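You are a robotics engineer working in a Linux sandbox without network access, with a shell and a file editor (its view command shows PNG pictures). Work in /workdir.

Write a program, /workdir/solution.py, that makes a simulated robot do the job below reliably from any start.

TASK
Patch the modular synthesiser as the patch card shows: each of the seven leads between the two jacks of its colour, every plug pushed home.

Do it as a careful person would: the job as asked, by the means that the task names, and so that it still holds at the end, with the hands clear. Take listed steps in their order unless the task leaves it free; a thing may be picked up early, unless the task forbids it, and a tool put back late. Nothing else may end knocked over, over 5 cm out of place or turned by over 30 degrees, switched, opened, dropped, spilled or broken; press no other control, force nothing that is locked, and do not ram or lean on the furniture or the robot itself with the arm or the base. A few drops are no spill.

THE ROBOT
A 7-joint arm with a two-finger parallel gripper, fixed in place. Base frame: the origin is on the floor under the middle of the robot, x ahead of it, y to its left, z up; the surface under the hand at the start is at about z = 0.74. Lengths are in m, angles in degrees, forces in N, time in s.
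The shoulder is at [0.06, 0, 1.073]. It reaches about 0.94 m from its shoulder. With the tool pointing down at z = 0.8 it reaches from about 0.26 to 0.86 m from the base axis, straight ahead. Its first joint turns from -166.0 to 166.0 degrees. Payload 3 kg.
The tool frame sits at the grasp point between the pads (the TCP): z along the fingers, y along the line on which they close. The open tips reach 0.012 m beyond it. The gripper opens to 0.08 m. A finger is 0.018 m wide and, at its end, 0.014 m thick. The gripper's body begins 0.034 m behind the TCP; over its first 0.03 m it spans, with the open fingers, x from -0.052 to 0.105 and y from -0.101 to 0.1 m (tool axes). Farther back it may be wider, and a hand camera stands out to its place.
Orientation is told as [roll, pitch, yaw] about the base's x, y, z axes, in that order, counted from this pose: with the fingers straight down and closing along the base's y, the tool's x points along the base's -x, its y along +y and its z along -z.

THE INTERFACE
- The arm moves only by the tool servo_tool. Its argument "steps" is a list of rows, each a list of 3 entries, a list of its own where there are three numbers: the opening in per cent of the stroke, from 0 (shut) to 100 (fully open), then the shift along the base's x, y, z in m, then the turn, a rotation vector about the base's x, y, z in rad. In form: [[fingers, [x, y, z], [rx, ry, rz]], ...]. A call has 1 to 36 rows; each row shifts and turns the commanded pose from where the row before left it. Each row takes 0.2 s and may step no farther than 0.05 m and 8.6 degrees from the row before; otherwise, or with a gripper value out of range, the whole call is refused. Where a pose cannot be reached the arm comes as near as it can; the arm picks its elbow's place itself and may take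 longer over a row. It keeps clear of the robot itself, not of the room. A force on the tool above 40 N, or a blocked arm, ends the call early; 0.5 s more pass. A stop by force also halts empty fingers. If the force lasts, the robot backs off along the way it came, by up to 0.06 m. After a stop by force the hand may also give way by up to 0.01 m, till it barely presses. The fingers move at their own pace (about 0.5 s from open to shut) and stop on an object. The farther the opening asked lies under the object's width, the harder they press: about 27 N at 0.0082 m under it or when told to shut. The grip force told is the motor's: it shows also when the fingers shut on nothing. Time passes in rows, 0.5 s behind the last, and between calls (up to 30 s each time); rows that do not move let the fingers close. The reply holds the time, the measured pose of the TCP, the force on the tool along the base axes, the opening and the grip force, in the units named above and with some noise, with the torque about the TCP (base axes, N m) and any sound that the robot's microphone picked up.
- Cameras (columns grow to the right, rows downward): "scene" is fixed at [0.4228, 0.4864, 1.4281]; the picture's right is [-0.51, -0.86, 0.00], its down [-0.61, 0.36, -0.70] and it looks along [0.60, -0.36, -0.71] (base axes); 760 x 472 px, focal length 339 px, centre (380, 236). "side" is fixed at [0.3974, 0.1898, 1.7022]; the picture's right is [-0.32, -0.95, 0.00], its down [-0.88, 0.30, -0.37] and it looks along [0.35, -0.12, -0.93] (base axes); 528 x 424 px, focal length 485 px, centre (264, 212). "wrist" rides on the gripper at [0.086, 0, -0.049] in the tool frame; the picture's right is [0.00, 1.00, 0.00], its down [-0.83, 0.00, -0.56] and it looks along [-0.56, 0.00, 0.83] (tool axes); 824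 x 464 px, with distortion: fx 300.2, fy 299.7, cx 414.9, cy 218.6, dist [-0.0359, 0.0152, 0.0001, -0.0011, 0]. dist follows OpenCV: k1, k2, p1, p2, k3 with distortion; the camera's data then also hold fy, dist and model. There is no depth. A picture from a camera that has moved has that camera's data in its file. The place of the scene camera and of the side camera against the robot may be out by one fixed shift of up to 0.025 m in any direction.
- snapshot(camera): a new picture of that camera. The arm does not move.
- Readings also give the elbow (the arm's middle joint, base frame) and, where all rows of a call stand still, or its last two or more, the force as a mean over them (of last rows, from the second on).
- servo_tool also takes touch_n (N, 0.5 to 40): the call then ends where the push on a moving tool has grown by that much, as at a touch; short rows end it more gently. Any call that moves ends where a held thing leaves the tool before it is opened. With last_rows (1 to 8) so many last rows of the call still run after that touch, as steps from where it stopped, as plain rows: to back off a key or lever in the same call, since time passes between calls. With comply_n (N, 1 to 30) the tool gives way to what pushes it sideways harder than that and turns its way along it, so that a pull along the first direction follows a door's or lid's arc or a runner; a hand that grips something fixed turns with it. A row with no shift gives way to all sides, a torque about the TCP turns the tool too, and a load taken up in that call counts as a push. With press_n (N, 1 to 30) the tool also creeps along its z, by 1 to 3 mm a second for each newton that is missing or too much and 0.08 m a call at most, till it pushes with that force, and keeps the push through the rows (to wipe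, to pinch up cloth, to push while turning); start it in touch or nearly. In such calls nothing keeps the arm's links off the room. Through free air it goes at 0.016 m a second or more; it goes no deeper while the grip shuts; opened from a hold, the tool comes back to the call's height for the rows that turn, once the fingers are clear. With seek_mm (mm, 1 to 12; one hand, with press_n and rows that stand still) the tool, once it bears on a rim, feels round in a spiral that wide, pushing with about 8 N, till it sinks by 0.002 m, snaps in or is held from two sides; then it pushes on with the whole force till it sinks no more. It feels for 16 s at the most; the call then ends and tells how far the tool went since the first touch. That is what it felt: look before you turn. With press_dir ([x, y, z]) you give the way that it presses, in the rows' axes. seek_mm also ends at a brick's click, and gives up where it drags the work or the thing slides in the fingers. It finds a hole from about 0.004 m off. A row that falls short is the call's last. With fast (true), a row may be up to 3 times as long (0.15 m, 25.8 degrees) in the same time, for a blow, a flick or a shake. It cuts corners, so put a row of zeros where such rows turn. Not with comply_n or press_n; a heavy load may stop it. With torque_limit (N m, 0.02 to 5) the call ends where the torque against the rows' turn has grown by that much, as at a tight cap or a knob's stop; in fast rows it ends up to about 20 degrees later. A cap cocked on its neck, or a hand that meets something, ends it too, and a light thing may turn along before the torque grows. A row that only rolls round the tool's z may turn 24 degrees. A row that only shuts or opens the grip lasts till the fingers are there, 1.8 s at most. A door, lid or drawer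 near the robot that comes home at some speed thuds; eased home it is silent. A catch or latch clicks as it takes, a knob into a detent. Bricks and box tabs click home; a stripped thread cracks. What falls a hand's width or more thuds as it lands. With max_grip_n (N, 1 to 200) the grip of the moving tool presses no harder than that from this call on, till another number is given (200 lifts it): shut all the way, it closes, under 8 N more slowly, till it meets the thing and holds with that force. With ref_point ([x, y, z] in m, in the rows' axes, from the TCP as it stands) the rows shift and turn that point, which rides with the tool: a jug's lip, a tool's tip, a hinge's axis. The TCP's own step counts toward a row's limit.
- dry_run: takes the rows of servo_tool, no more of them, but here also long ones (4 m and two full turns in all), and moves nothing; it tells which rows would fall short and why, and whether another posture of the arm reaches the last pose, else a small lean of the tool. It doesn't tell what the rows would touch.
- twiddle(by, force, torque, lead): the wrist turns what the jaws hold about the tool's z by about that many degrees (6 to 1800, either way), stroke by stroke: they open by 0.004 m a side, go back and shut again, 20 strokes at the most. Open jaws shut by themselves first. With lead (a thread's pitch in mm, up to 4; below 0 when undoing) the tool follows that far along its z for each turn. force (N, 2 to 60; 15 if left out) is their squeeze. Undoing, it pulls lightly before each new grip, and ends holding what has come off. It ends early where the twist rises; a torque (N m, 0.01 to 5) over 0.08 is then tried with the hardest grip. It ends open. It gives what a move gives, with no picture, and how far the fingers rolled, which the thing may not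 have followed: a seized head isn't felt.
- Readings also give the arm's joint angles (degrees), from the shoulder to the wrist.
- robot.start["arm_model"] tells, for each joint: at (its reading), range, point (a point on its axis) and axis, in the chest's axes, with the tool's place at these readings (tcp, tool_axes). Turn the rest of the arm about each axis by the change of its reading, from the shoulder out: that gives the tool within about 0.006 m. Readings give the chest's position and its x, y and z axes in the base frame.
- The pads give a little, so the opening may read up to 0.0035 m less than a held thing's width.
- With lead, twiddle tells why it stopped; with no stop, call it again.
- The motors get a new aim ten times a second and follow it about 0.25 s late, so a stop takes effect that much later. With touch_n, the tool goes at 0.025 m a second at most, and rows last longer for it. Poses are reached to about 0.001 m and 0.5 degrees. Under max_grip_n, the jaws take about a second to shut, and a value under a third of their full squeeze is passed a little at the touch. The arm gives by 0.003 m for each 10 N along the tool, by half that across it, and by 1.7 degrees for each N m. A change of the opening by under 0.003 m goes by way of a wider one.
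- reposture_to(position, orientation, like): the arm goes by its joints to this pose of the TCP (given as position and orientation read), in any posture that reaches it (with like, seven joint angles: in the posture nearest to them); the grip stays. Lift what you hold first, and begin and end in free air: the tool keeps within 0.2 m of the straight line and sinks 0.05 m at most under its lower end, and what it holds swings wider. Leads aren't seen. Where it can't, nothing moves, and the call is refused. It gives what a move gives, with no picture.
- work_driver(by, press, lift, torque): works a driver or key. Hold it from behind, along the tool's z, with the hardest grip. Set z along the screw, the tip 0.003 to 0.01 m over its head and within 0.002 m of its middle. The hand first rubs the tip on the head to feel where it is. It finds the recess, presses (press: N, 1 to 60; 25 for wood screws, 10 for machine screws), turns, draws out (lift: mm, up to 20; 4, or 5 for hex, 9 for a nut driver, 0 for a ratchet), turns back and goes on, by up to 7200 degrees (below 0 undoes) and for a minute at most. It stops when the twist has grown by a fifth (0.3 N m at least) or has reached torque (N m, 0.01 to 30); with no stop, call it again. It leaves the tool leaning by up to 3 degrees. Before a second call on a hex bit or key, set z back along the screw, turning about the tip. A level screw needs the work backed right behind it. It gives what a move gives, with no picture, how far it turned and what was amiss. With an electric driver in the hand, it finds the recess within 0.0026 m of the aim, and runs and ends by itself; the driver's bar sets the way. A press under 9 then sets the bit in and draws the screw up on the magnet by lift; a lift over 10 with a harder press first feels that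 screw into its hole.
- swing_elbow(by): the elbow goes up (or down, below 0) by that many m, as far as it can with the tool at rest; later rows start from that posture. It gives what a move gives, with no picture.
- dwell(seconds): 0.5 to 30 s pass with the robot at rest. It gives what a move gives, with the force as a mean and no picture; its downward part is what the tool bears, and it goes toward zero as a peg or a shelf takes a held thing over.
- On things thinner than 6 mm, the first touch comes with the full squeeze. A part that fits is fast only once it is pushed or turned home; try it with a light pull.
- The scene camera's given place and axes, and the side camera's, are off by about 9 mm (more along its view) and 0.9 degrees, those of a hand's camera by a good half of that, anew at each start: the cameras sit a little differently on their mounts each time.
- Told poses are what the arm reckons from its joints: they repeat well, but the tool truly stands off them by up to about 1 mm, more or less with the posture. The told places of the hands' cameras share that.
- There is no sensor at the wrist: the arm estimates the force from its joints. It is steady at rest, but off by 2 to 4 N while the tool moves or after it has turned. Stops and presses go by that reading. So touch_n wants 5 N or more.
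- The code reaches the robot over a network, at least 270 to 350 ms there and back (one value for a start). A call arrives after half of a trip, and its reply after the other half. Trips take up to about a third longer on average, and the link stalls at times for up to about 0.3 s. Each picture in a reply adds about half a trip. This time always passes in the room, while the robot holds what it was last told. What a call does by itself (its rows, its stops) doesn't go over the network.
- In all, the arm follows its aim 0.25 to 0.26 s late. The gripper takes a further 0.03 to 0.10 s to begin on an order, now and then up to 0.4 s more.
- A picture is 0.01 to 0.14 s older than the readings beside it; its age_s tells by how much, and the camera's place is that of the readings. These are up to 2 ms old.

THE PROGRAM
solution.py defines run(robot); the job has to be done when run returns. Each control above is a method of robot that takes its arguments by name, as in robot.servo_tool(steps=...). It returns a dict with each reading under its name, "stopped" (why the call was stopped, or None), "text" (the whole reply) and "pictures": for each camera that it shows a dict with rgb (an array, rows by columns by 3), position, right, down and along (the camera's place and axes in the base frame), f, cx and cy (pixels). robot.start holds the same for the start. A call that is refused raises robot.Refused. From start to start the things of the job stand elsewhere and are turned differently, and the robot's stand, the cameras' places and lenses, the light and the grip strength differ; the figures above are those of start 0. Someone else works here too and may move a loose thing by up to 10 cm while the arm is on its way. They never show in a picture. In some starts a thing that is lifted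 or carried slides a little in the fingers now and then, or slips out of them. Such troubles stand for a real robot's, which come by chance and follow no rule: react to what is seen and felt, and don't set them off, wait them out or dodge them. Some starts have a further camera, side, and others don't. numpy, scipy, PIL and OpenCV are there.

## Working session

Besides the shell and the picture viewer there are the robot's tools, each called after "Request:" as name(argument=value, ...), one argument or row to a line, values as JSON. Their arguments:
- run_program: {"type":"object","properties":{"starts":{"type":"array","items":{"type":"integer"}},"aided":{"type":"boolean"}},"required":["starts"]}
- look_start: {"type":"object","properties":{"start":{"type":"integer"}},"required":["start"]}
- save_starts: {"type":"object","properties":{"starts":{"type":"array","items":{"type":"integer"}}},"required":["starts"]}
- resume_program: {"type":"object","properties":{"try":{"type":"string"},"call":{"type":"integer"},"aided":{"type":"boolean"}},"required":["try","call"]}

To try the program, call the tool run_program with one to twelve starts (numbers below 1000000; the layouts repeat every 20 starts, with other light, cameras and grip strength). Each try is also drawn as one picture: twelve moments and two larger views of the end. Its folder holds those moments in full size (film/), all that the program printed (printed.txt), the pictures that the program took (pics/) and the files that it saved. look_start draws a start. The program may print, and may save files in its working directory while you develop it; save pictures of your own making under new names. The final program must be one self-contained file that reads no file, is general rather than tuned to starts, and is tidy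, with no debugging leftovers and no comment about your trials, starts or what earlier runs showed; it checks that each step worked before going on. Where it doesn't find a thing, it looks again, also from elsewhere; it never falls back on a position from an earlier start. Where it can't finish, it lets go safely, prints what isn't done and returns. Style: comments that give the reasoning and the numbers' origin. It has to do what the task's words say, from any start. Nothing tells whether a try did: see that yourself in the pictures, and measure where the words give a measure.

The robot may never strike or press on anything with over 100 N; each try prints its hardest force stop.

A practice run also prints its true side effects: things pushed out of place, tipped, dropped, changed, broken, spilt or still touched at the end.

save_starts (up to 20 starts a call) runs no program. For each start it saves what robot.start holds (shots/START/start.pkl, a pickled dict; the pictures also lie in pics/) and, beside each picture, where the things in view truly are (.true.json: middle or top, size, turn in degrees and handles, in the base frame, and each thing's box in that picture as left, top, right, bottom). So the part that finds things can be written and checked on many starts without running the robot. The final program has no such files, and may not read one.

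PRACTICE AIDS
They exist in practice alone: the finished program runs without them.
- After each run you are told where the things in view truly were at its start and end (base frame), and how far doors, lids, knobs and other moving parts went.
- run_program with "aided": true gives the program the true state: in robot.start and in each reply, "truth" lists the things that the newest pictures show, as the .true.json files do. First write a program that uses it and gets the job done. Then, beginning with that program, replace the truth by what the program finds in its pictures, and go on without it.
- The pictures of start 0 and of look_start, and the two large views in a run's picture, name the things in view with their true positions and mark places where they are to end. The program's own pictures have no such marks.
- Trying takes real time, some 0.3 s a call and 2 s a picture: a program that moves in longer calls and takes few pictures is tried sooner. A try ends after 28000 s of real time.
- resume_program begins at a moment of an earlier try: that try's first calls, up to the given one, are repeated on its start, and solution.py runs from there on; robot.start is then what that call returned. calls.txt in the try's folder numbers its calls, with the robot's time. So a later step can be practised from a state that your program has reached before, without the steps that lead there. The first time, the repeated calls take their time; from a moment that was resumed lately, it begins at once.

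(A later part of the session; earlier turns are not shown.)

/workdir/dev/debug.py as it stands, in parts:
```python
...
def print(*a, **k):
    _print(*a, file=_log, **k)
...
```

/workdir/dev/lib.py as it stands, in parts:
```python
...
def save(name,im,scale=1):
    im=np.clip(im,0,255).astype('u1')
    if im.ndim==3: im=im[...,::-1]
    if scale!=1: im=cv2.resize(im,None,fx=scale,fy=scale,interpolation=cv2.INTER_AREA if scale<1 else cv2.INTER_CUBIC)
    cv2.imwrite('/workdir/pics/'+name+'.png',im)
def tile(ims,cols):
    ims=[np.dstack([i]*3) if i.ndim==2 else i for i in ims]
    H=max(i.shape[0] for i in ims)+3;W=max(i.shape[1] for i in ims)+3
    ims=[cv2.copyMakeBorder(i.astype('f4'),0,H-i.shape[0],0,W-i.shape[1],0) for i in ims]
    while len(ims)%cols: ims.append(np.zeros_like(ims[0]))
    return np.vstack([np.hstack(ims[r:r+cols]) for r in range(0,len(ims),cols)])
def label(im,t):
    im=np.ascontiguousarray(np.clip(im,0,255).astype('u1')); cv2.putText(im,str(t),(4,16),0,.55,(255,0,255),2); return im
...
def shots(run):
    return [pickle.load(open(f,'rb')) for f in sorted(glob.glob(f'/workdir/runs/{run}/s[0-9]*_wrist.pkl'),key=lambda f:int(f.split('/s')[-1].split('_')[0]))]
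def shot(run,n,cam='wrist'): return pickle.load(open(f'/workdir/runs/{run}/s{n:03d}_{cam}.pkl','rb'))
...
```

```bash
cd /workdir; cat > dev/mp.py <<'E'
exec(open('/workdir/dev/lib.py').read())
# mp.py cols scale crop(r0,r1,c0,c1|-) run:n,n ... ; upright mosaics
cols,scale=int(sys.argv[1]),float(sys.argv[2]); crop=[int(x) for x in sys.argv[3].split(',')] if sys.argv[3]!='-' else [0,464,0,824]
ims=[]
for a in sys.argv[4:]:
    run,ns=a.split(':')
    for n in ns.split(','):
        im=(shots(run)[-1] if n=='last' else shot(run,int(n)))['pic']['rgb'][crop[0]:crop[1],crop[2]:crop[3]][::-1,::-1]
        ims.append(label(cv2.resize(im,None,fx=scale,fy=scale,interpolation=cv2.INTER_AREA if scale<1 else cv2.INTER_CUBIC),run[-2:].strip('t')+':'+n))
save('a',tile(ims,cols))
E
python3 dev/mp.py 3 1.1 70,420,230,680 013_start7:65,82,85 013_start10:65,88,115 013_start2:400,417,489
```

```text
(no output)
```

View /workdir/pics/a.png

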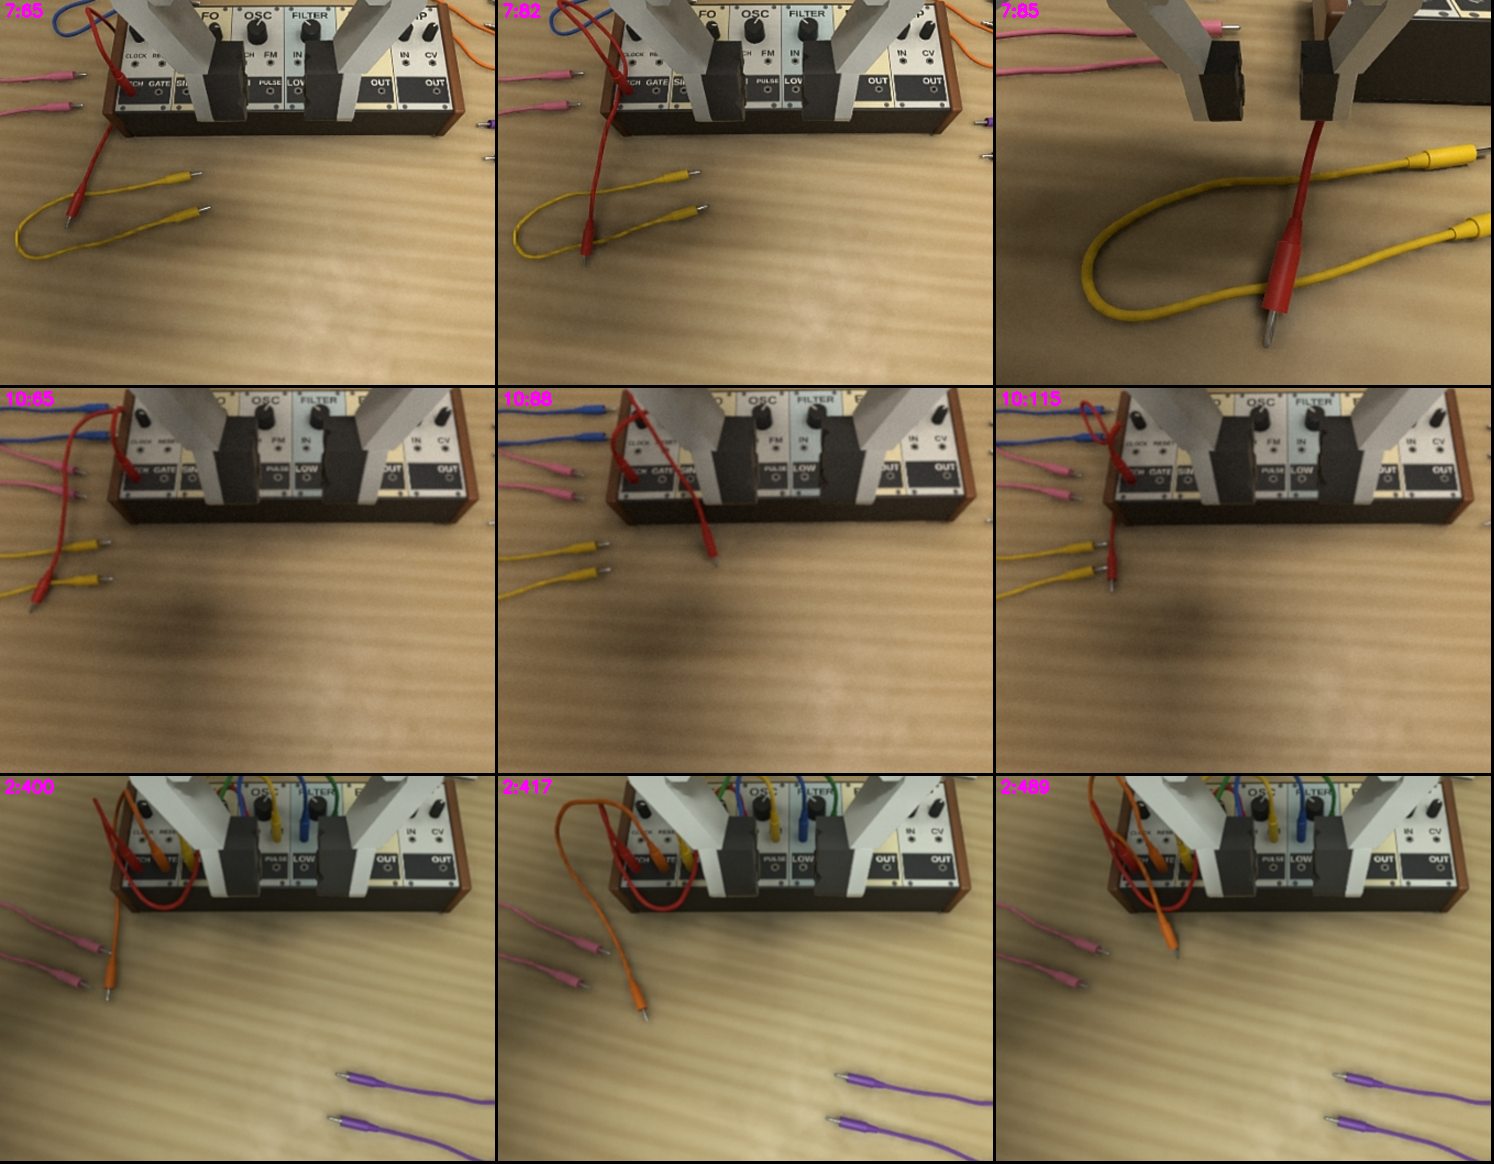

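```bash
cd /workdir; cat > dev/stat.py <<'E'
import sys,re,glob,numpy as np
FR=dict(red=0,orange=1,yellow=2,green=3,blue=4,purple=6,pink=9)
for d in sorted(glob.glob(f'/workdir/runs/{sys.argv[1]}_start*')):
    L=open(d+'/log.txt').read().split('\n'); out=[]; col=None; pend=None; truth=''
    for l in L:
        if l.startswith('====='):
            c=l.split()[1]
            if c!=col: out.append('\n  '+c[:3]+':')
            col=c
        elif 'snap wrist' in l: truth=l
        elif l.startswith('lane'): pend='L%s>'%l.split()[-1]
        elif l.startswith('draw'): pend='D>'
        elif l.startswith('lay'): out.append('lay')
        elif l.startswith('taut'): out.append('T'+l[4:].replace(' ','')[:9])
        elif l.startswith('poke'): out.append('.')
        elif l.startswith('push'): out.append('S' if 'snap' in l else 'j')
        elif l.startswith('MISHAP'): out.append('!'+''.join(w[0] for w in l.split()[2:7])); pend=None
        elif l.startswith('grip') and pend:
            u=(FR[col]-5.5)*28; ps=[tuple(map(int,m)) for m in re.findall(r'\[(-?\d+), (-?\d+), (-?\d+)\] t(\d+)',truth)]
            ps=[p for p in ps if not (abs(p[0]-u)<4 and abs(p[1]+43)<4)]
            if not ps: g=re.findall(r'-?\d+',l); ps=[(int(g[0]),int(g[1]),0,-1)]
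            p=ps[0]; out.append('%s(%d,%d t%d %s)'%(pend,p[0]-u,-43-p[1],p[3],l.split()[2][0])); pend=None
    print(d.split('/')[-1],' '.join(out).replace('. ','.'))
E
python3 dev/stat.py 013
```

```text
013_start0 
  red: !nsg lay ..j j j j .....!tpdng .j j j j .S L-21>(-35,179 t67 c) !tfdng .S L-21>(-36,187 t73 b) .j j j j .S 
  yel: .S L-21>(-90,105 t90 r) D>(-31,148 t75 b) D>(-21,184 t75 b) D>(-8,191 t75 r) ..S 
  blu: lay .S L-21>(-81,137 t71 b) D>(-14,151 t75 b) D>(-10,176 t75 b) D>(-10,177 t75 b) .j j S L-21>(-99,185 t75 r) .j j j j .S 
  gre: lay .j j j j .j j j j ..j j j j ...j j j j !tpdng lay ..j j j j ..j j j j ...!tpdng .S L-21>(-78,137 t90 b) D>(-12,165 t75 b) D>(-5,200 t75 r) ..j j j j ..j j j j ...!tpdng
013_start1 
  red: lay .j j j j .S L14>(7,124 t89 c) D>(174,178 t57 c) D>(48,215 t90 r) .S 
  yel: lay .S L-21>(-80,149 t79 r) !nsg D>(-17,164 t90 b) D>(-1,201 t75 r) .S 
  blu: lay .j j j j .j j j j ..j j j j ...!tpdng !tphsb ..j j j j ..j j j j ...!tpdng ..j j j j ..S L-21>(-89,212 t81 r) !tphsb .j j j j .j j j j .j j j j .j j j j .j j j j .j j j j .j j j j !tpdng .S 
  gre: lay .j j j j .S L-21>(-87,147 t81 b) D>(-7,190 t79 r) .S 
  ora: lay .S L-21>(-97,154 t75 c) D>(-50,157 t80 b) D>(-43,131 t78 b) D>(-44,105 t80 b) .S L-21>(-53,135 t75 b) !tfcdo
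013_start10 
  red: lay .S L-21>(-109,105 t75 c) !tfdng .S L-21>(-33,77 t90 b) !tfcdo !tfcdo !tfcdo
013_start16 
  red: lay ..j j j j .....!tpdng .j j j j .j j j j .....!tpdng .S L-21>(-161,178 t90 b) D>(8,224 t90 r) .S 
  yel: lay .j S L-21>(-68,115 t90 b) D>(-20,146 t75 b) D>(-10,176 t75 r) D>(-1,207 t75 r) ..j j j j ..j S 
  blu: .S L-21>(-86,135 t75 b) D>(-20,168 t75 b) D>(-12,208 t75 r) ..S 
  gre: lay .S L-21>(-77,115 t90 b) D>(-24,167 t75 b) D>(1,210 t75 r) .j j j j .S 
  ora: !tfcdo lay lay .S L-21>(-58,40 t-1 r) D>(-27,43 t-1 r) D>(-33,43 t-1 r) !tfdng .S
013_start2 
  red: lay ..S L0>(-2,129 t90 b) D>(10,233 t90 r) .S 
  yel: lay .S L-21>(-76,130 t90 b) D>(4,225 t90 r) .S 
  blu: lay ..S L-21>(-70,108 t63 b) D>(-2,209 t90 r) .S 
  gre: lay .S L-21>(-150,147 t75 b) D>(-7,197 t90 r) .S 
  ora: lay ..S L-21>(-67,100 t-1 b) D>(-32,124 t-1 b) D>(-28,125 t-1 b) D>(-30,129 t-1 b) .S L-21>(-4,55 t-1 b) .S
013_start7 
  red: lay .S L-7>(-68,107 t82 c) D>(-45,149 t70 c) !tfdng !tfdng !tfdng .S L-14>(-40,138 t72 c) !nsg
```

```bash
cd /workdir; ls dev dev/src runs | head -120; wc -l dev/src/*.py; cat dev/src/10_geometry.py dev/src/20_panel.py
```

```text
dev:
ba0.py
base0.py
build.sh
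cal8.pkl
debug.py
e1.py
e2.py
e3.py
e4.py
e5.py
e6.py
e7.py
e8.py
ev.sh
geo.py
kin.py
lg.sh
lib.py
mont.py
mp.py
opt.py
sh.py
src
src_v1
stat.py
t1.py
t10.py
t2.py
t3.py
t4.py
t5.py
t6.py
t7.py
t8.py
t9.py

dev/src:
10_geometry.py
20_panel.py
25_colour.py
30_card.py
40_table.py
50_arm.py
60_grips.py
70_job.py

runs:
002_start0
003_start0
004_start0
005_start0
006_start0
007_start0
008_start1
008_start10
008_start16
008_start19
008_start2
008_start7
009_start17
009_start19
009_start9
010_start0
010_start1
010_start7
011_start0
012_start0
012_start1
012_start10
012_start2
012_start7
013_start0
013_start1
013_start10
013_start16
013_start2
013_start7
  144 dev/src/10_geometry.py
  164 dev/src/20_panel.py
   31 dev/src/25_colour.py
   65 dev/src/30_card.py
  158 dev/src/40_table.py
  148 dev/src/50_arm.py
  142 dev/src/60_grips.py
  420 dev/src/70_job.py
 1272 total
import copy

import cv2
import numpy as np
from scipy.optimize import least_squares, minimize
from scipy.spatial.transform import Rotation

MM = 0.001
UP = np.array([0.0, 0.0, 1.0])
TABLE_Z = 0.74                  # from the robot's description
PANEL_Z = TABLE_Z + 50 * MM     # the case is 50 mm high


# ---------------------------------------------------------------- geometry

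def turn(axis, degrees):
    return Rotation.from_euler(axis, degrees, degrees=True).as_matrix()


def heading(degrees):
    """The level unit vector at this angle from the base's x."""
    return np.array([np.cos(np.radians(degrees)), np.sin(np.radians(degrees)), 0.0])


def bearing(vector):
    return np.degrees(np.arctan2(vector[1], vector[0]))


def wrap(degrees):
    return (degrees + 180.0) % 360.0 - 180.0


def norm(vector):
    return np.linalg.norm(vector, axis=-1)


def raised(point, z):
    return np.array([point[0], point[1], z])


FINGERS_DOWN = np.diag([-1.0, 1.0, -1.0])


def attitude(yaw, lean, roll=0.0):
    """Tool axes (columns).  The camera's side faces away from heading(yaw); a positive lean
    tips the fingers towards that side and lifts the camera.  A roll lowers one finger."""
    return turn('ZXY', [yaw, roll, lean]) @ FINGERS_DOWN


class Frame:
    """Origin and axes (columns) in the base frame."""

    def __init__(self, origin, axes):
        self.origin = np.array(origin, float)
        self.axes = np.array(axes, float)

    @classmethod
    def facing(cls, origin, yaw, tilt=0.0):
        """As seen by one who looks along yaw: u to the right, v away (tilted up), w out of the plane."""
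        return cls(origin, turn('z', yaw - 90.0) @ turn('x', tilt))

    @property
    def yaw(self):
        return wrap(bearing(self.axes[:, 0]) + 90.0)

    def world(self, points):
        return self.origin + np.asarray(points, float) @ self.axes.T

    def local(self, points):
        return (np.asarray(points, float) - self.origin) @ self.axes

    def nudged(self, step):
        """Shifted by step[:3] and turned by the rotation vector step[3:], both in its own axes."""
        return Frame(self.world(step[:3]), self.axes @ Rotation.from_rotvec(step[3:]).as_matrix())


class Grid:
    """A raster on a frame's u-v plane: columns run along u, rows against v."""

    def __init__(self, u_range, v_range, pitch):
        self.left, self.top, self.pitch = u_range[0], v_range[1], pitch
        self.shape = (round((v_range[1] - v_range[0]) / pitch) + 1, round((u_range[1] - u_range[0]) / pitch) + 1)

    def point(self, column, row):
        return np.stack([self.left + column * self.pitch, self.top - row * self.pitch, 0.0 * column], -1)

    def points(self):
        rows, columns = np.indices(self.shape)
        return self.point(columns, rows)

    def cell(self, points):
        points = np.asarray(points)
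        return np.stack([points[..., 0] - self.left, self.top - points[..., 1]], -1) / self.pitch


class View:
    """A picture and the camera that took it."""

    def __init__(self, picture):
        self.rgb = np.ascontiguousarray(picture['rgb'][..., :3]).astype(np.float32)
        self.told = Frame(picture['position'], np.transpose([picture['right'], picture['down'], picture['along']]))
        self.camera = self.told
        self.focal = np.array([picture['f'], picture.get('fy', picture['f'])])
        self.centre = np.array([picture['cx'], picture['cy']])
        self.distortion = picture.get('dist', [0.0] * 5)

    def mounted(self, error):
        """The same picture, with the camera where it truly sits on its mount."""
        view = copy.copy(self)
        view.camera = self.told.nudged(error)
        return view

    def project(self, points):
        """Pixels of base-frame points; those behind the lens land far outside the picture."""
        seen = self.camera.local(points)
        depth = np.maximum(seen[..., 2], 0.3 * np.abs(seen[..., :2]).max(-1) + 1e-6)
        x, y = seen[..., 0] / depth, seen[..., 1] / depth
        k1, k2, p1, p2, k3 = self.distortion
        r2 = x * x + y * y
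        gain = 1 + r2 * (k1 + r2 * (k2 + r2 * k3))
        bent = np.stack([x * gain + 2 * p1 * x * y + p2 * (r2 + 2 * x * x),
                         y * gain + 2 * p2 * x * y + p1 * (r2 + 2 * y * y)], -1)
        return self.centre + self.focal * bent

    def sample(self, points, image=None):
        """The picture (or a map of it) at a 2-D array of base-frame points; 0 outside."""
        pixels = self.project(points).astype(np.float32)
        return cv2.remap(self.rgb if image is None else image, pixels, None, cv2.INTER_LINEAR)


def blur(image, sigma):
    return cv2.GaussianBlur(image, (0, 0), sigma)


def peak(scores):
    """(height, column, row) of a score map's best cell, refined by a parabola through its neighbours."""
    row, column = np.unravel_index(np.argmax(scores), scores.shape)

    def refined(line, i):
        if not 0 < i < len(line) - 1:
            return float(i)
        return i + 0.5 * (line[i - 1] - line[i + 1]) / min(line[i - 1] + line[i + 1] - 2 * line[i], -1e-9)

    return scores[row, column], refined(scores[row], column), refined(scores[:, column], row)


# ---------------------------------------------------------------- the synthesiser
# Sizes were measured on rectified close-ups.  The panel's frame has its origin in
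# the middle of the face, u from SEQ to AMP, and v from the jacks to the knobs.

MODULE = 56 * MM
MODULE_TINTS = [(215, 215, 208), (228, 220, 170), (215, 215, 208), (185, 210, 212), (228, 220, 170), (215, 215, 208)]
MODULE_US = (np.arange(6) - 2.5) * MODULE
CASE = np.array([181, 69]) * MM                 # half its length and depth, cheeks included
ROW_V = {'back': -9 * MM, 'front': -43 * MM}
JACKS = ([('back', column) for column in (0, 1, 2, 4, 5, 6, 7, 8, 10, 11)]
         + [('front', column) for column in (0, 1, 2, 3, 4, 5, 6, 7, 9, 11)])
SCREWS = [(u + side * 20.17 * MM, end * 60.65 * MM, 0.0) for u in MODULE_US for side in (-1, 1) for end in (-1, 1)]


def jack_point(jack):
    row, column = jack
    return np.array([(column - 5.5) * MODULE / 2, ROW_V[row], 0.0])


class Sketch:
    """A drawing of something flat on a grid, with soft edges."""

    def __init__(self, grid, colour):
        self.points, self.pitch = grid.points()[..., :2], grid.pitch
        self.image = np.full(grid.shape + (3,), colour, np.float32)

    def _paint(self, outside, colour):
        cover = np.clip(0.5 - outside / self.pitch, 0, 1)[..., None]
        self.image += (cover * (np.array(colour) - self.image)).astype(np.float32)

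    def box(self, middle, half, colour):
        self._paint((np.abs(self.points - middle[:2]) - half).max(-1), colour)

    def disc(self, middle, radius, colour):
        self._paint(norm(self.points - middle[:2]) - radius, colour)


def sketch_panel(grid):
    sketch = Sketch(grid, (190, 160, 110))
    sketch.box((0, 0), CASE - 1 * MM, (95, 60, 35))
    sketch.box((0, 0), (3 * MODULE, 66.3 * MM), (55, 55, 50))
    for number, (u, tint) in enumerate(zip(MODULE_US, MODULE_TINTS)):
        sketch.box((u, 0), (27.7 * MM, 64.25 * MM), tint)
        sketch.box((u, -41 * MM), (25.6 * MM, 15.3 * MM), 70)
        sketch.box((u, 52 * MM), (13 * MM, 4 * MM), 0.7 * np.array(tint))      # the module's name
        for side, radius in ([(0, 10.5)] if number in (2, 3) else [(-14, 6), (14, 6)]):
            sketch.disc((u + side * MM, 24 * MM), radius * MM, 45)              # its knobs
    for screw in SCREWS:
        sketch.disc(screw, 2.6 * MM, 95)
    for jack in JACKS:
        u, v, _ = jack_point(jack)
        sketch.box((u, v + 10 * MM), (9 * MM, 3 * MM), 150)                     # its label
        sketch.disc((u, v), 4.1 * MM, 140)
        sketch.disc((u, v), 2.1 * MM, 35)
    return sketch.image


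def spot_panel(view):
    """(score, frame) of the best match of the panel's sketch anywhere before the robot."""
    pitch = 4 * MM
    outline = Grid((-0.18, 0.18), (-0.064, 0.064), pitch)
    pattern = blur(sketch_panel(outline), 0.8)
    area = Grid((-0.7, 0.7), (0.3, 1.05), pitch)
    points, soft = area.points(), blur(view.rgb, 0.8)
    best = (-1.0, None)
    for yaw in range(-100, 101, 3):
        plane = Frame.facing((0, 0, PANEL_Z), yaw)
        image = view.sample(plane.world(points), soft)
        score, column, row = peak(cv2.matchTemplate(image, pattern, cv2.TM_CCOEFF_NORMED))
        if score > best[0]:
            best = (score, Frame.facing(plane.world(area.point(column, row) - outline.point(0, 0)), yaw))
    return best


# Flat, sharply printed spots, each with the half size of the patch that is matched:
# the screws, the rear corners of neighbouring output boxes, and the jacks.
LANDMARKS = ([(screw, (5 * MM, 5 * MM)) for screw in SCREWS]
             + [((u, -25.7 * MM, 0.0), (7 * MM, 3.5 * MM)) for u in MODULE_US[1:] - MODULE / 2]
             + [(jack_point(jack), (5 * MM, 5 * MM)) for jack in JACKS])
FINE_GRID = Grid((-0.2, 0.2), (-0.095, 0.095), 0.5 * MM)
FINE_SKETCH = blur(sketch_panel(FINE_GRID)[..., 1], 1.2)


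def find_landmarks(view, panel, reach):
    """Panel points and the pixels that show them, when the panel's frame is right to within reach."""
    image = view.sample(panel.world(FINE_GRID.points()))[..., 1]
    radius, near = round(reach / FINE_GRID.pitch), 6
    margin = radius + near
    maps = []
    for point, half in LANDMARKS:
        column, row = np.rint(FINE_GRID.cell(point)).astype(int)
        wide, high = np.rint(np.array(half) / FINE_GRID.pitch).astype(int)
        patch = FINE_SKETCH[row - high:row + high + 1, column - wide:column + wide + 1]
        around = image[row - high - margin:row + high + margin + 1, column - wide - margin:column + wide + margin + 1]
        maps.append(cv2.matchTemplate(around, patch, cv2.TM_CCOEFF_NORMED))
    # The shift that most landmarks agree on rules out look-alikes; each is then sought near that shift.
    agreement = blur(sum(cv2.dilate(np.clip(scores - 0.3, 0, 1), np.ones((7, 7))) for scores in maps), 1.5)
    left, top = np.rint(peak(agreement[near:-near, near:-near])[1:]).astype(int)
    points, found = [], []
    for (point, _), scores in zip(LANDMARKS, maps):
        score, column, row = peak(scores[top:top + 2 * near + 1, left:left + 2 * near + 1])
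        if score > 0.7 and 0 < column < 2 * near and 0 < row < 2 * near:
            points.append(point)
            found.append(point + FINE_GRID.pitch * np.array([left + column - margin, margin - top - row, 0]))
    return np.reshape(points, (-1, 3)), view.project(panel.world(np.reshape(found, (-1, 3))))


PIXEL_NOISE = 0.35
POSE_SPREAD = np.repeat([1 * MM, np.radians(1.0)], 3)       # units of a 6-vector of shift and turn


def calibrate(views, panel):
    """Fits the panel's frame and the camera's error on its mount to pictures from varied attitudes.

    Returns the frame, the error and the number of landmarks that fit in each picture.
    """
    mount_spread = np.repeat([8.0, 0.7], 3) * POSE_SPREAD   # the mount is off by about 5 mm and 0.5 degrees
    arm_spread = np.repeat([0.5, 0.08], 3) * POSE_SPREAD    # the arm's own error differs with its posture
    level_spread = np.array([50, 50, 0.7, 0.1, 0.1, 10]) * POSE_SPREAD
    start = Frame.facing(raised(panel.origin, PANEL_Z), panel.yaw)
    values = np.zeros((2 + len(views), 6))

    def placed(values):
        frame, mount = start.nudged(values[0] * level_spread), values[1] * mount_spread
        return frame, mount, [view.mounted(mount + own * arm_spread) for view, own in zip(views, values[2:])]

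    def misses(values):
        frame, _, cameras = placed(values.reshape(-1, 6))
        return [(camera.project(frame.world(points)) - pixels) / PIXEL_NOISE
                for camera, (points, pixels) in zip(cameras, matches)]

    def residuals(values):
        return np.concatenate([softened(miss).ravel() for miss in misses(values)] + [values])

    for reach in (20 * MM, 12 * MM, 2 * MM):
        panel, mount, cameras = placed(values)
        matches = [find_landmarks(camera, panel, reach) for camera in cameras]
        values = least_squares(residuals, values.ravel(), x_scale='jac', max_nfev=25).x.reshape(-1, 6)
    panel, mount, _ = placed(values)
    return panel, mount, [int((norm(miss) < 3).sum()) for miss in misses(values)]


def softened(miss):
    """Residuals that grow only as a root beyond the noise, so that a false match weighs little."""
    return miss / (1 + (miss ** 2).sum(-1, keepdims=True) / 2) ** 0.3


def refind_panel(view, panel):
    """The panel's frame as this one picture shows it, or None.

    It takes up the arm's error in the present posture, which a fixed frame would not.
    """
    spread = np.array([5, 5, 2, 0.12, 0.12, 0.3]) * POSE_SPREAD
    values = np.zeros(6)

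    def misses(values):
        return (view.project(panel.nudged(values * spread).world(points)) - pixels) / PIXEL_NOISE

    for reach in (8 * MM, 1 * MM):
        points, pixels = find_landmarks(view, panel.nudged(values * spread), reach)
        values = least_squares(lambda x: np.append(softened(misses(x)), x), values, x_scale='jac').x
    return panel.nudged(values * spread) if (norm(misses(values)) < 4).sum() >= 6 else None
```

```bash
cd /workdir; cat dev/src/25_colour.py dev/src/30_card.py dev/src/40_table.py
```

```text
# ---------------------------------------------------------------- colours
# A hue is (log red/green, log blue/green), less that of the panel's grey modules.  This takes
# out the light and the camera's cast; what is left was measured on the card and the leads.

HUES = {'red': (1.0, -0.07), 'orange': (0.57, -0.72), 'yellow': (0.15, -1.12), 'green': (-0.66, -0.57),
        'blue': (-0.44, 0.62), 'purple': (0.44, 0.8), 'pink': (0.5, 0.24)}
COLOURS = list(HUES)
WOOD = np.array([0.12, -0.22], np.float32)


def hue(rgb):
    logs = np.log(rgb + 6.0)                    # the offset keeps the grain of dark pixels down
    return logs[..., ::2] - logs[..., 1:2]


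def measure_grey(views, panel):
    """The hue of the bare strip between the jack rows of the three grey modules."""
    strip = [[(u + step * MM, -19 * MM, 0.0) for step in range(-20, 21, 4)] for u in MODULE_US[[0, 2, 5]]]
    samples = np.concatenate([view.sample(panel.world(strip)).reshape(-1, 3) for view in views])
    return np.median(hue(samples[samples.min(1) > 20]), axis=0)


def classify(hues):
    """For a map of hues: the lead whose colour lies in each one's direction from bare wood,
    and how much of the pixel it covers (0 to 1).  Grain and glare stay under a fifth of the way."""
    ways = (np.array(list(HUES.values())) - WOOD).astype(np.float32)
    number = ((blur(hues, 1.0) - WOOD) @ (ways / norm(ways)[:, None]).T).argmax(-1)
    share = ((hues - WOOD) * (ways / norm(ways)[:, None] ** 2)[number]).sum(-1)
    return number, np.clip((share - 0.2) / 0.55, 0, 1)


# ---------------------------------------------------------------- the patch card
# An A3 sheet that stands at 60 degrees.  Its frame has the origin in the middle of the
# lower edge and v up the sheet.  It shows the modules as stripes and each jack as a dot.

CARD_SIZE = np.array([420, 297]) * MM
CARD_TILT = 60.0
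CARD_STRIPE = 66 * MM
CARD_ROW_V = {'back': 209 * MM, 'front': 151 * MM}


def dot_point(jack):
    row, column = jack
    return np.array([(column - 5.5) * CARD_STRIPE / 2, CARD_ROW_V[row], 0.0])


def sketch_card(grid):
    """What any patch card shows; the dots' colours are left open."""
    sketch = Sketch(grid, (235, 232, 222))
    for number, tint in enumerate(MODULE_TINTS):
        middle = ((number - 2.5) * CARD_STRIPE, 185 * MM)
        sketch.box(middle, (33.5 * MM, 81 * MM), 110)
        sketch.box(middle, (32.5 * MM, 80 * MM), 0.95 * np.array(tint))
    for jack in JACKS:
        sketch.disc(dot_point(jack), 8 * MM, 140)
    for entry in range(7):                      # the legend: a swatch and a line of text for each lead
        u, v = (-190 + 206 * (entry // 4)) * MM, (86 - 22 * (entry % 4)) * MM
        sketch.box((u, v), 8.5 * MM, 120)
        sketch.box((u + 96 * MM, v), (82 * MM, 4.5 * MM), 180)
    return sketch.image


def spot_card(view, panel):
    """(score, frame) of the best match of the card's sketch behind the synthesiser."""
    soft = blur(view.rgb, 0.7)

    def search(middle, pitch, slide, yaws, distances):
        v_range = (0.03, 0.225)                 # the synthesiser may hide the foot, the fingers the top
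        pattern = blur(sketch_card(Grid((-0.204, 0.204), v_range, pitch)), 0.8)
        points = Grid((-0.204 - slide, 0.204 + slide), v_range, pitch).points()
        best = (-1.0, None)
        for yaw in middle.yaw + yaws:
            for distance in distances:
                plane = Frame.facing(middle.origin + distance * heading(yaw), yaw, CARD_TILT)
                scores = cv2.matchTemplate(view.sample(plane.world(points), soft), pattern, cv2.TM_CCOEFF_NORMED)
                score, column, _ = peak(scores)
                if score > best[0]:
                    best = (score, Frame(plane.world([column * pitch - slide, 0, 0]), plane.axes))
        return best

    behind = Frame.facing(raised(panel.origin, TABLE_Z), panel.yaw)
    _, card = search(behind, 6 * MM, 0.21, np.arange(-30, 31, 3), np.arange(0.07, 0.34, 0.009))
    return search(card, 3 * MM, 0.012, np.arange(-3, 4), np.arange(-8, 9, 2) * MM)


def read_card(view, card, grey):
    """{colour: its two jacks}, or None unless each colour is on just two dots."""
    spots = Grid((-4 * MM, 4 * MM), (-4 * MM, 4 * MM), 2 * MM).points().reshape(-1, 3)
    dots = view.sample(card.world([dot_point(jack) + spots for jack in JACKS]))
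    known = np.array(list(HUES.values()) + [(0.0, 0.0)])        # unused jacks are white
    nearest = norm(np.median(hue(dots) - grey, axis=1)[:, None] - known).argmin(1)
    patch = {colour: [jack for jack, number in zip(JACKS, nearest) if number == COLOURS.index(colour)]
             for colour in COLOURS}
    return patch if all(len(jacks) == 2 for jacks in patch.values()) else None


# ---------------------------------------------------------------- the leads on the table
# Sizes were measured on close-ups: a bare pin, a coloured barrel, a tapering sleeve, the cable.

PIN_LENGTH = 14 * MM
BARREL_LENGTH = 26 * MM
BARREL_RADIUS = 5 * MM
LYING_Z = TABLE_Z + BARREL_RADIUS               # of a lying plug's axis


def standardised(patches):
    """Each patch (the last two axes) with zero mean and unit length, so that products are correlations."""
    centred = patches - patches.mean((-2, -1), keepdims=True)
    return centred / np.sqrt((centred ** 2).sum((-2, -1), keepdims=True) + 1.0)


class Shape:
    """A round piece of a lead seen from above, given by its radius (mm) at places (mm) along it."""

    def __init__(self, places, radii):
        self.spots = Grid((-8 * MM, 8 * MM), (places[0] * MM, places[-1] * MM), 1 * MM).points()
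        across, along, _ = np.moveaxis(self.spots, -1, 0) / MM
        inside = np.clip(np.interp(along, places, radii) - np.abs(across) + 0.5, 0, 1)
        self.pattern = standardised(blur(inside.astype(np.float32), 0.8))
        self.half_size = np.array([7, places[-1]]) * MM
        self.thickness = 2 * max(radii) * MM

    def takes_in(self, frame, points):
        return (np.abs(frame.local(points)[..., :2]) < self.half_size).all(-1)


# A plug's frame has its origin in the middle of the barrel and v towards the cable.
PLUG = Shape([-19, -13.5, -12.5, 12.5, 13.5, 22.5, 23.5, 25], [-1, -1, 5, 5, 4, 2.5, 2, 2])
CABLE = Shape([-8, 8], [2, 2])


def box_corners(frame, u_range, v_range, w_range):
    return frame.world([(u, v, w) for u in u_range for v in v_range for w in w_range])


def blank_hull(mask, pixels):
    cv2.fillConvexPoly(mask, cv2.convexHull(np.rint(np.clip(pixels, -20000, 20000)).astype(np.int32)), 0)


class Table:
    """A map of the table from above; each picture renews the part that it shows."""

    GRID = Grid((-0.65, 0.65), (-0.55, 0.35), 1 * MM)

    def __init__(self, panel, card, grey):
        self.panel, self.card, self.grey = panel, card, grey
        self.frame = Frame.facing(raised(panel.origin, LYING_Z - 1 * MM), panel.yaw)
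        self.points = self.frame.world(self.GRID.points())
        self.hues = np.full(self.GRID.shape + (2,), WOOD)
        self.seen = np.zeros(self.GRID.shape, bool)
        self.top = self.half_size = self.on_top = self.number = self.covered = None

    def cell(self, points):
        return self.GRID.cell(self.frame.local(points))

    def sample(self, image, points):
        cells = self.cell(points).astype(np.float32).reshape(len(points), -1, 2)
        return cv2.remap(image, cells, None, cv2.INTER_LINEAR).reshape(np.shape(points)[:-1])

    def renew(self, view, tool):
        eye = view.camera.origin
        clear = np.ones(view.rgb.shape[:2], np.float32)
        for side in (-1, 1):                    # the fingers, 20 mm apart or less, up to their knuckles
            finger = [(x, side * y, z) for x in (-0.012, 0.012)
                      for y, z in ((0, 0.015), (0.027, 0.015), (0, -0.03), (0.05, -0.03))]
            blank_hull(clear, view.project(tool.world(finger)))
        shown = (view.sample(self.points, clear) > 0.99).astype(np.uint8)
        shown &= norm(self.points[..., :2] - eye[:2]) < 1.4 * (eye[2] - TABLE_Z)    # slanting rays smear
        case = box_corners(self.panel, (-CASE[0], CASE[0]), (-CASE[1], CASE[1]), (TABLE_Z - PANEL_Z, 0.0))
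        card = box_corners(self.card, (-0.215, 0.215), (0, min(CARD_SIZE[1], eye[2] - TABLE_Z)), (-0.005, 0.005))
        for corners in (case, np.vstack([card, [raised(corner, TABLE_Z) for corner in card]])):
            drop = np.maximum(eye[2] - corners[:, 2:], 0.005)
            blank_hull(shown, self.cell(eye + (corners - eye) * (eye[2] - self.frame.origin[2]) / drop))
        shown = cv2.erode(shown, np.ones((5, 5))) > 0
        self.hues[shown] = (hue(view.sample(self.points)) - self.grey)[shown]
        self.seen |= shown
        self.number, self.covered = classify(self.hues)

    def find_edges(self):
        """Fits the rectangle that takes in most wood and least else; the room begins beyond it."""
        soft = blur(self.hues, 3.0)
        wood = np.median(soft[self.seen & (norm(self.points - self.frame.origin) < 0.3)], axis=0)
        # Wall and floor count five times as much, since other furniture may be of wood too.
        other = cv2.morphologyEx((norm(soft - wood) > 0.09).astype(np.uint8), cv2.MORPH_OPEN, np.ones((25, 25)))
        evidence = np.where(self.seen, 1.0 - 6.0 * other, -0.05).astype(np.float32)
        grid = Grid((-0.6, 0.6), (-0.6, 0.6), 5 * MM)
        middle = grid.shape[0] // 2
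        best = -np.inf
        for yaw in self.frame.yaw + np.arange(-30, 31):
            frame = Frame.facing(self.frame.origin, yaw)
            image = self.sample(evidence, frame.world(grid.points()))
            spans = [slice(middle - 40, middle + 40)] * 2
            for axis in (1, 0, 1, 0):
                sums = np.cumsum(image[spans[0]].sum(0) if axis else image[:, spans[1]].sum(1))
                spans[axis] = slice(sums[:middle].argmin() + 1, middle + sums[middle:].argmax() + 1)
            rows, columns = spans
            if image[rows, columns].sum() > best:
                best = image[rows, columns].sum()
                low, high = grid.point(np.array([columns.start, columns.stop]) - 0.5,
                                       np.array([rows.stop, rows.start]) - 0.5)
                self.top, self.half_size = Frame(frame.world((low + high) / 2), frame.axes), (high - low)[:2] / 2
        self.on_top = self.overhang(self.points) < -20 * MM        # a shelf's side may pass for a colour

    def overhang(self, points):
        """How far points lie beyond the table's edges; negative on the table."""
        return (np.abs(self.top.local(points)[..., :2]) - self.half_size).max(-1)

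    def cover(self, colour):
        return self.covered * (self.on_top & (self.number == COLOURS.index(colour)))

    def forget(self, colour):
        """Wipes a lead that has been picked up off the map."""
        self.hues[cv2.dilate((self.cover(colour) > 0.3).astype(np.uint8), np.ones((5, 5))) > 0] = WOOD
        self.number, self.covered = classify(self.hues)

    def find(self, shape, cover, sigma, least_score):
        """Frames of the places where the shape lies in a colour's cover, the clearest first.

        It is sought along the ridges that stay bright under a blur of sigma (mm).
        """
        def scored(points):
            return (standardised(self.sample(cover, points)) * shape.pattern).sum((-2, -1))

        def placed(values):
            return Frame.facing(raised(values * MM, LYING_Z), 3 * values[2])

        soft = blur(cover, sigma)
        places = self.points[soft > np.maximum(0.55, cv2.dilate(soft, np.ones((5, 5))) - 0.03)]
        places = places[::3 + len(places) // 500]
        if not len(places):
            return []
        yaws = np.arange(0, 360, 10)
        scores = np.transpose([scored(places[:, None, None] + shape.spots @ turn('z', yaw - 90).T) for yaw in yaws])
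        found = []
        while scores.max() > least_score - 0.15:
            place, way = np.unravel_index(scores.argmax(), scores.shape)
            guess = np.append(places[place, :2] / MM, yaws[way] / 3)
            fit = minimize(lambda values: -scored(placed(values).world(shape.spots)), guess, method='Nelder-Mead',
                           options={'initial_simplex': guess + 1.5 * np.eye(4, 3), 'xatol': 0.05, 'fatol': 1e-3})
            frame = placed(fit.x)
            scores[shape.takes_in(frame, places)] = scores[place] = 0
            if -fit.fun > least_score and not any(shape.takes_in(other, frame.origin) for other in found):
                found.append(frame)
        return found

    def clutter(self, colour, piece, yaw, reach):
        """Area (square mm) of leads, other than the piece itself, where the fingers would come down on it."""
        spots = Frame.facing(piece.origin, yaw).world(Grid((-reach, reach), (-9 * MM, 13 * MM), 1 * MM).points())
        column, row = np.moveaxis(np.rint(self.cell(spots)).astype(int), -1, 0)
        at = np.clip(row, 0, self.GRID.shape[0] - 1), np.clip(column, 0, self.GRID.shape[1] - 1)
        own = (self.number[at] == COLOURS.index(colour)) & (np.abs(piece.local(spots)[..., 0]) < 7.5 * MM)
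        return self.covered[at][~own].sum()
```

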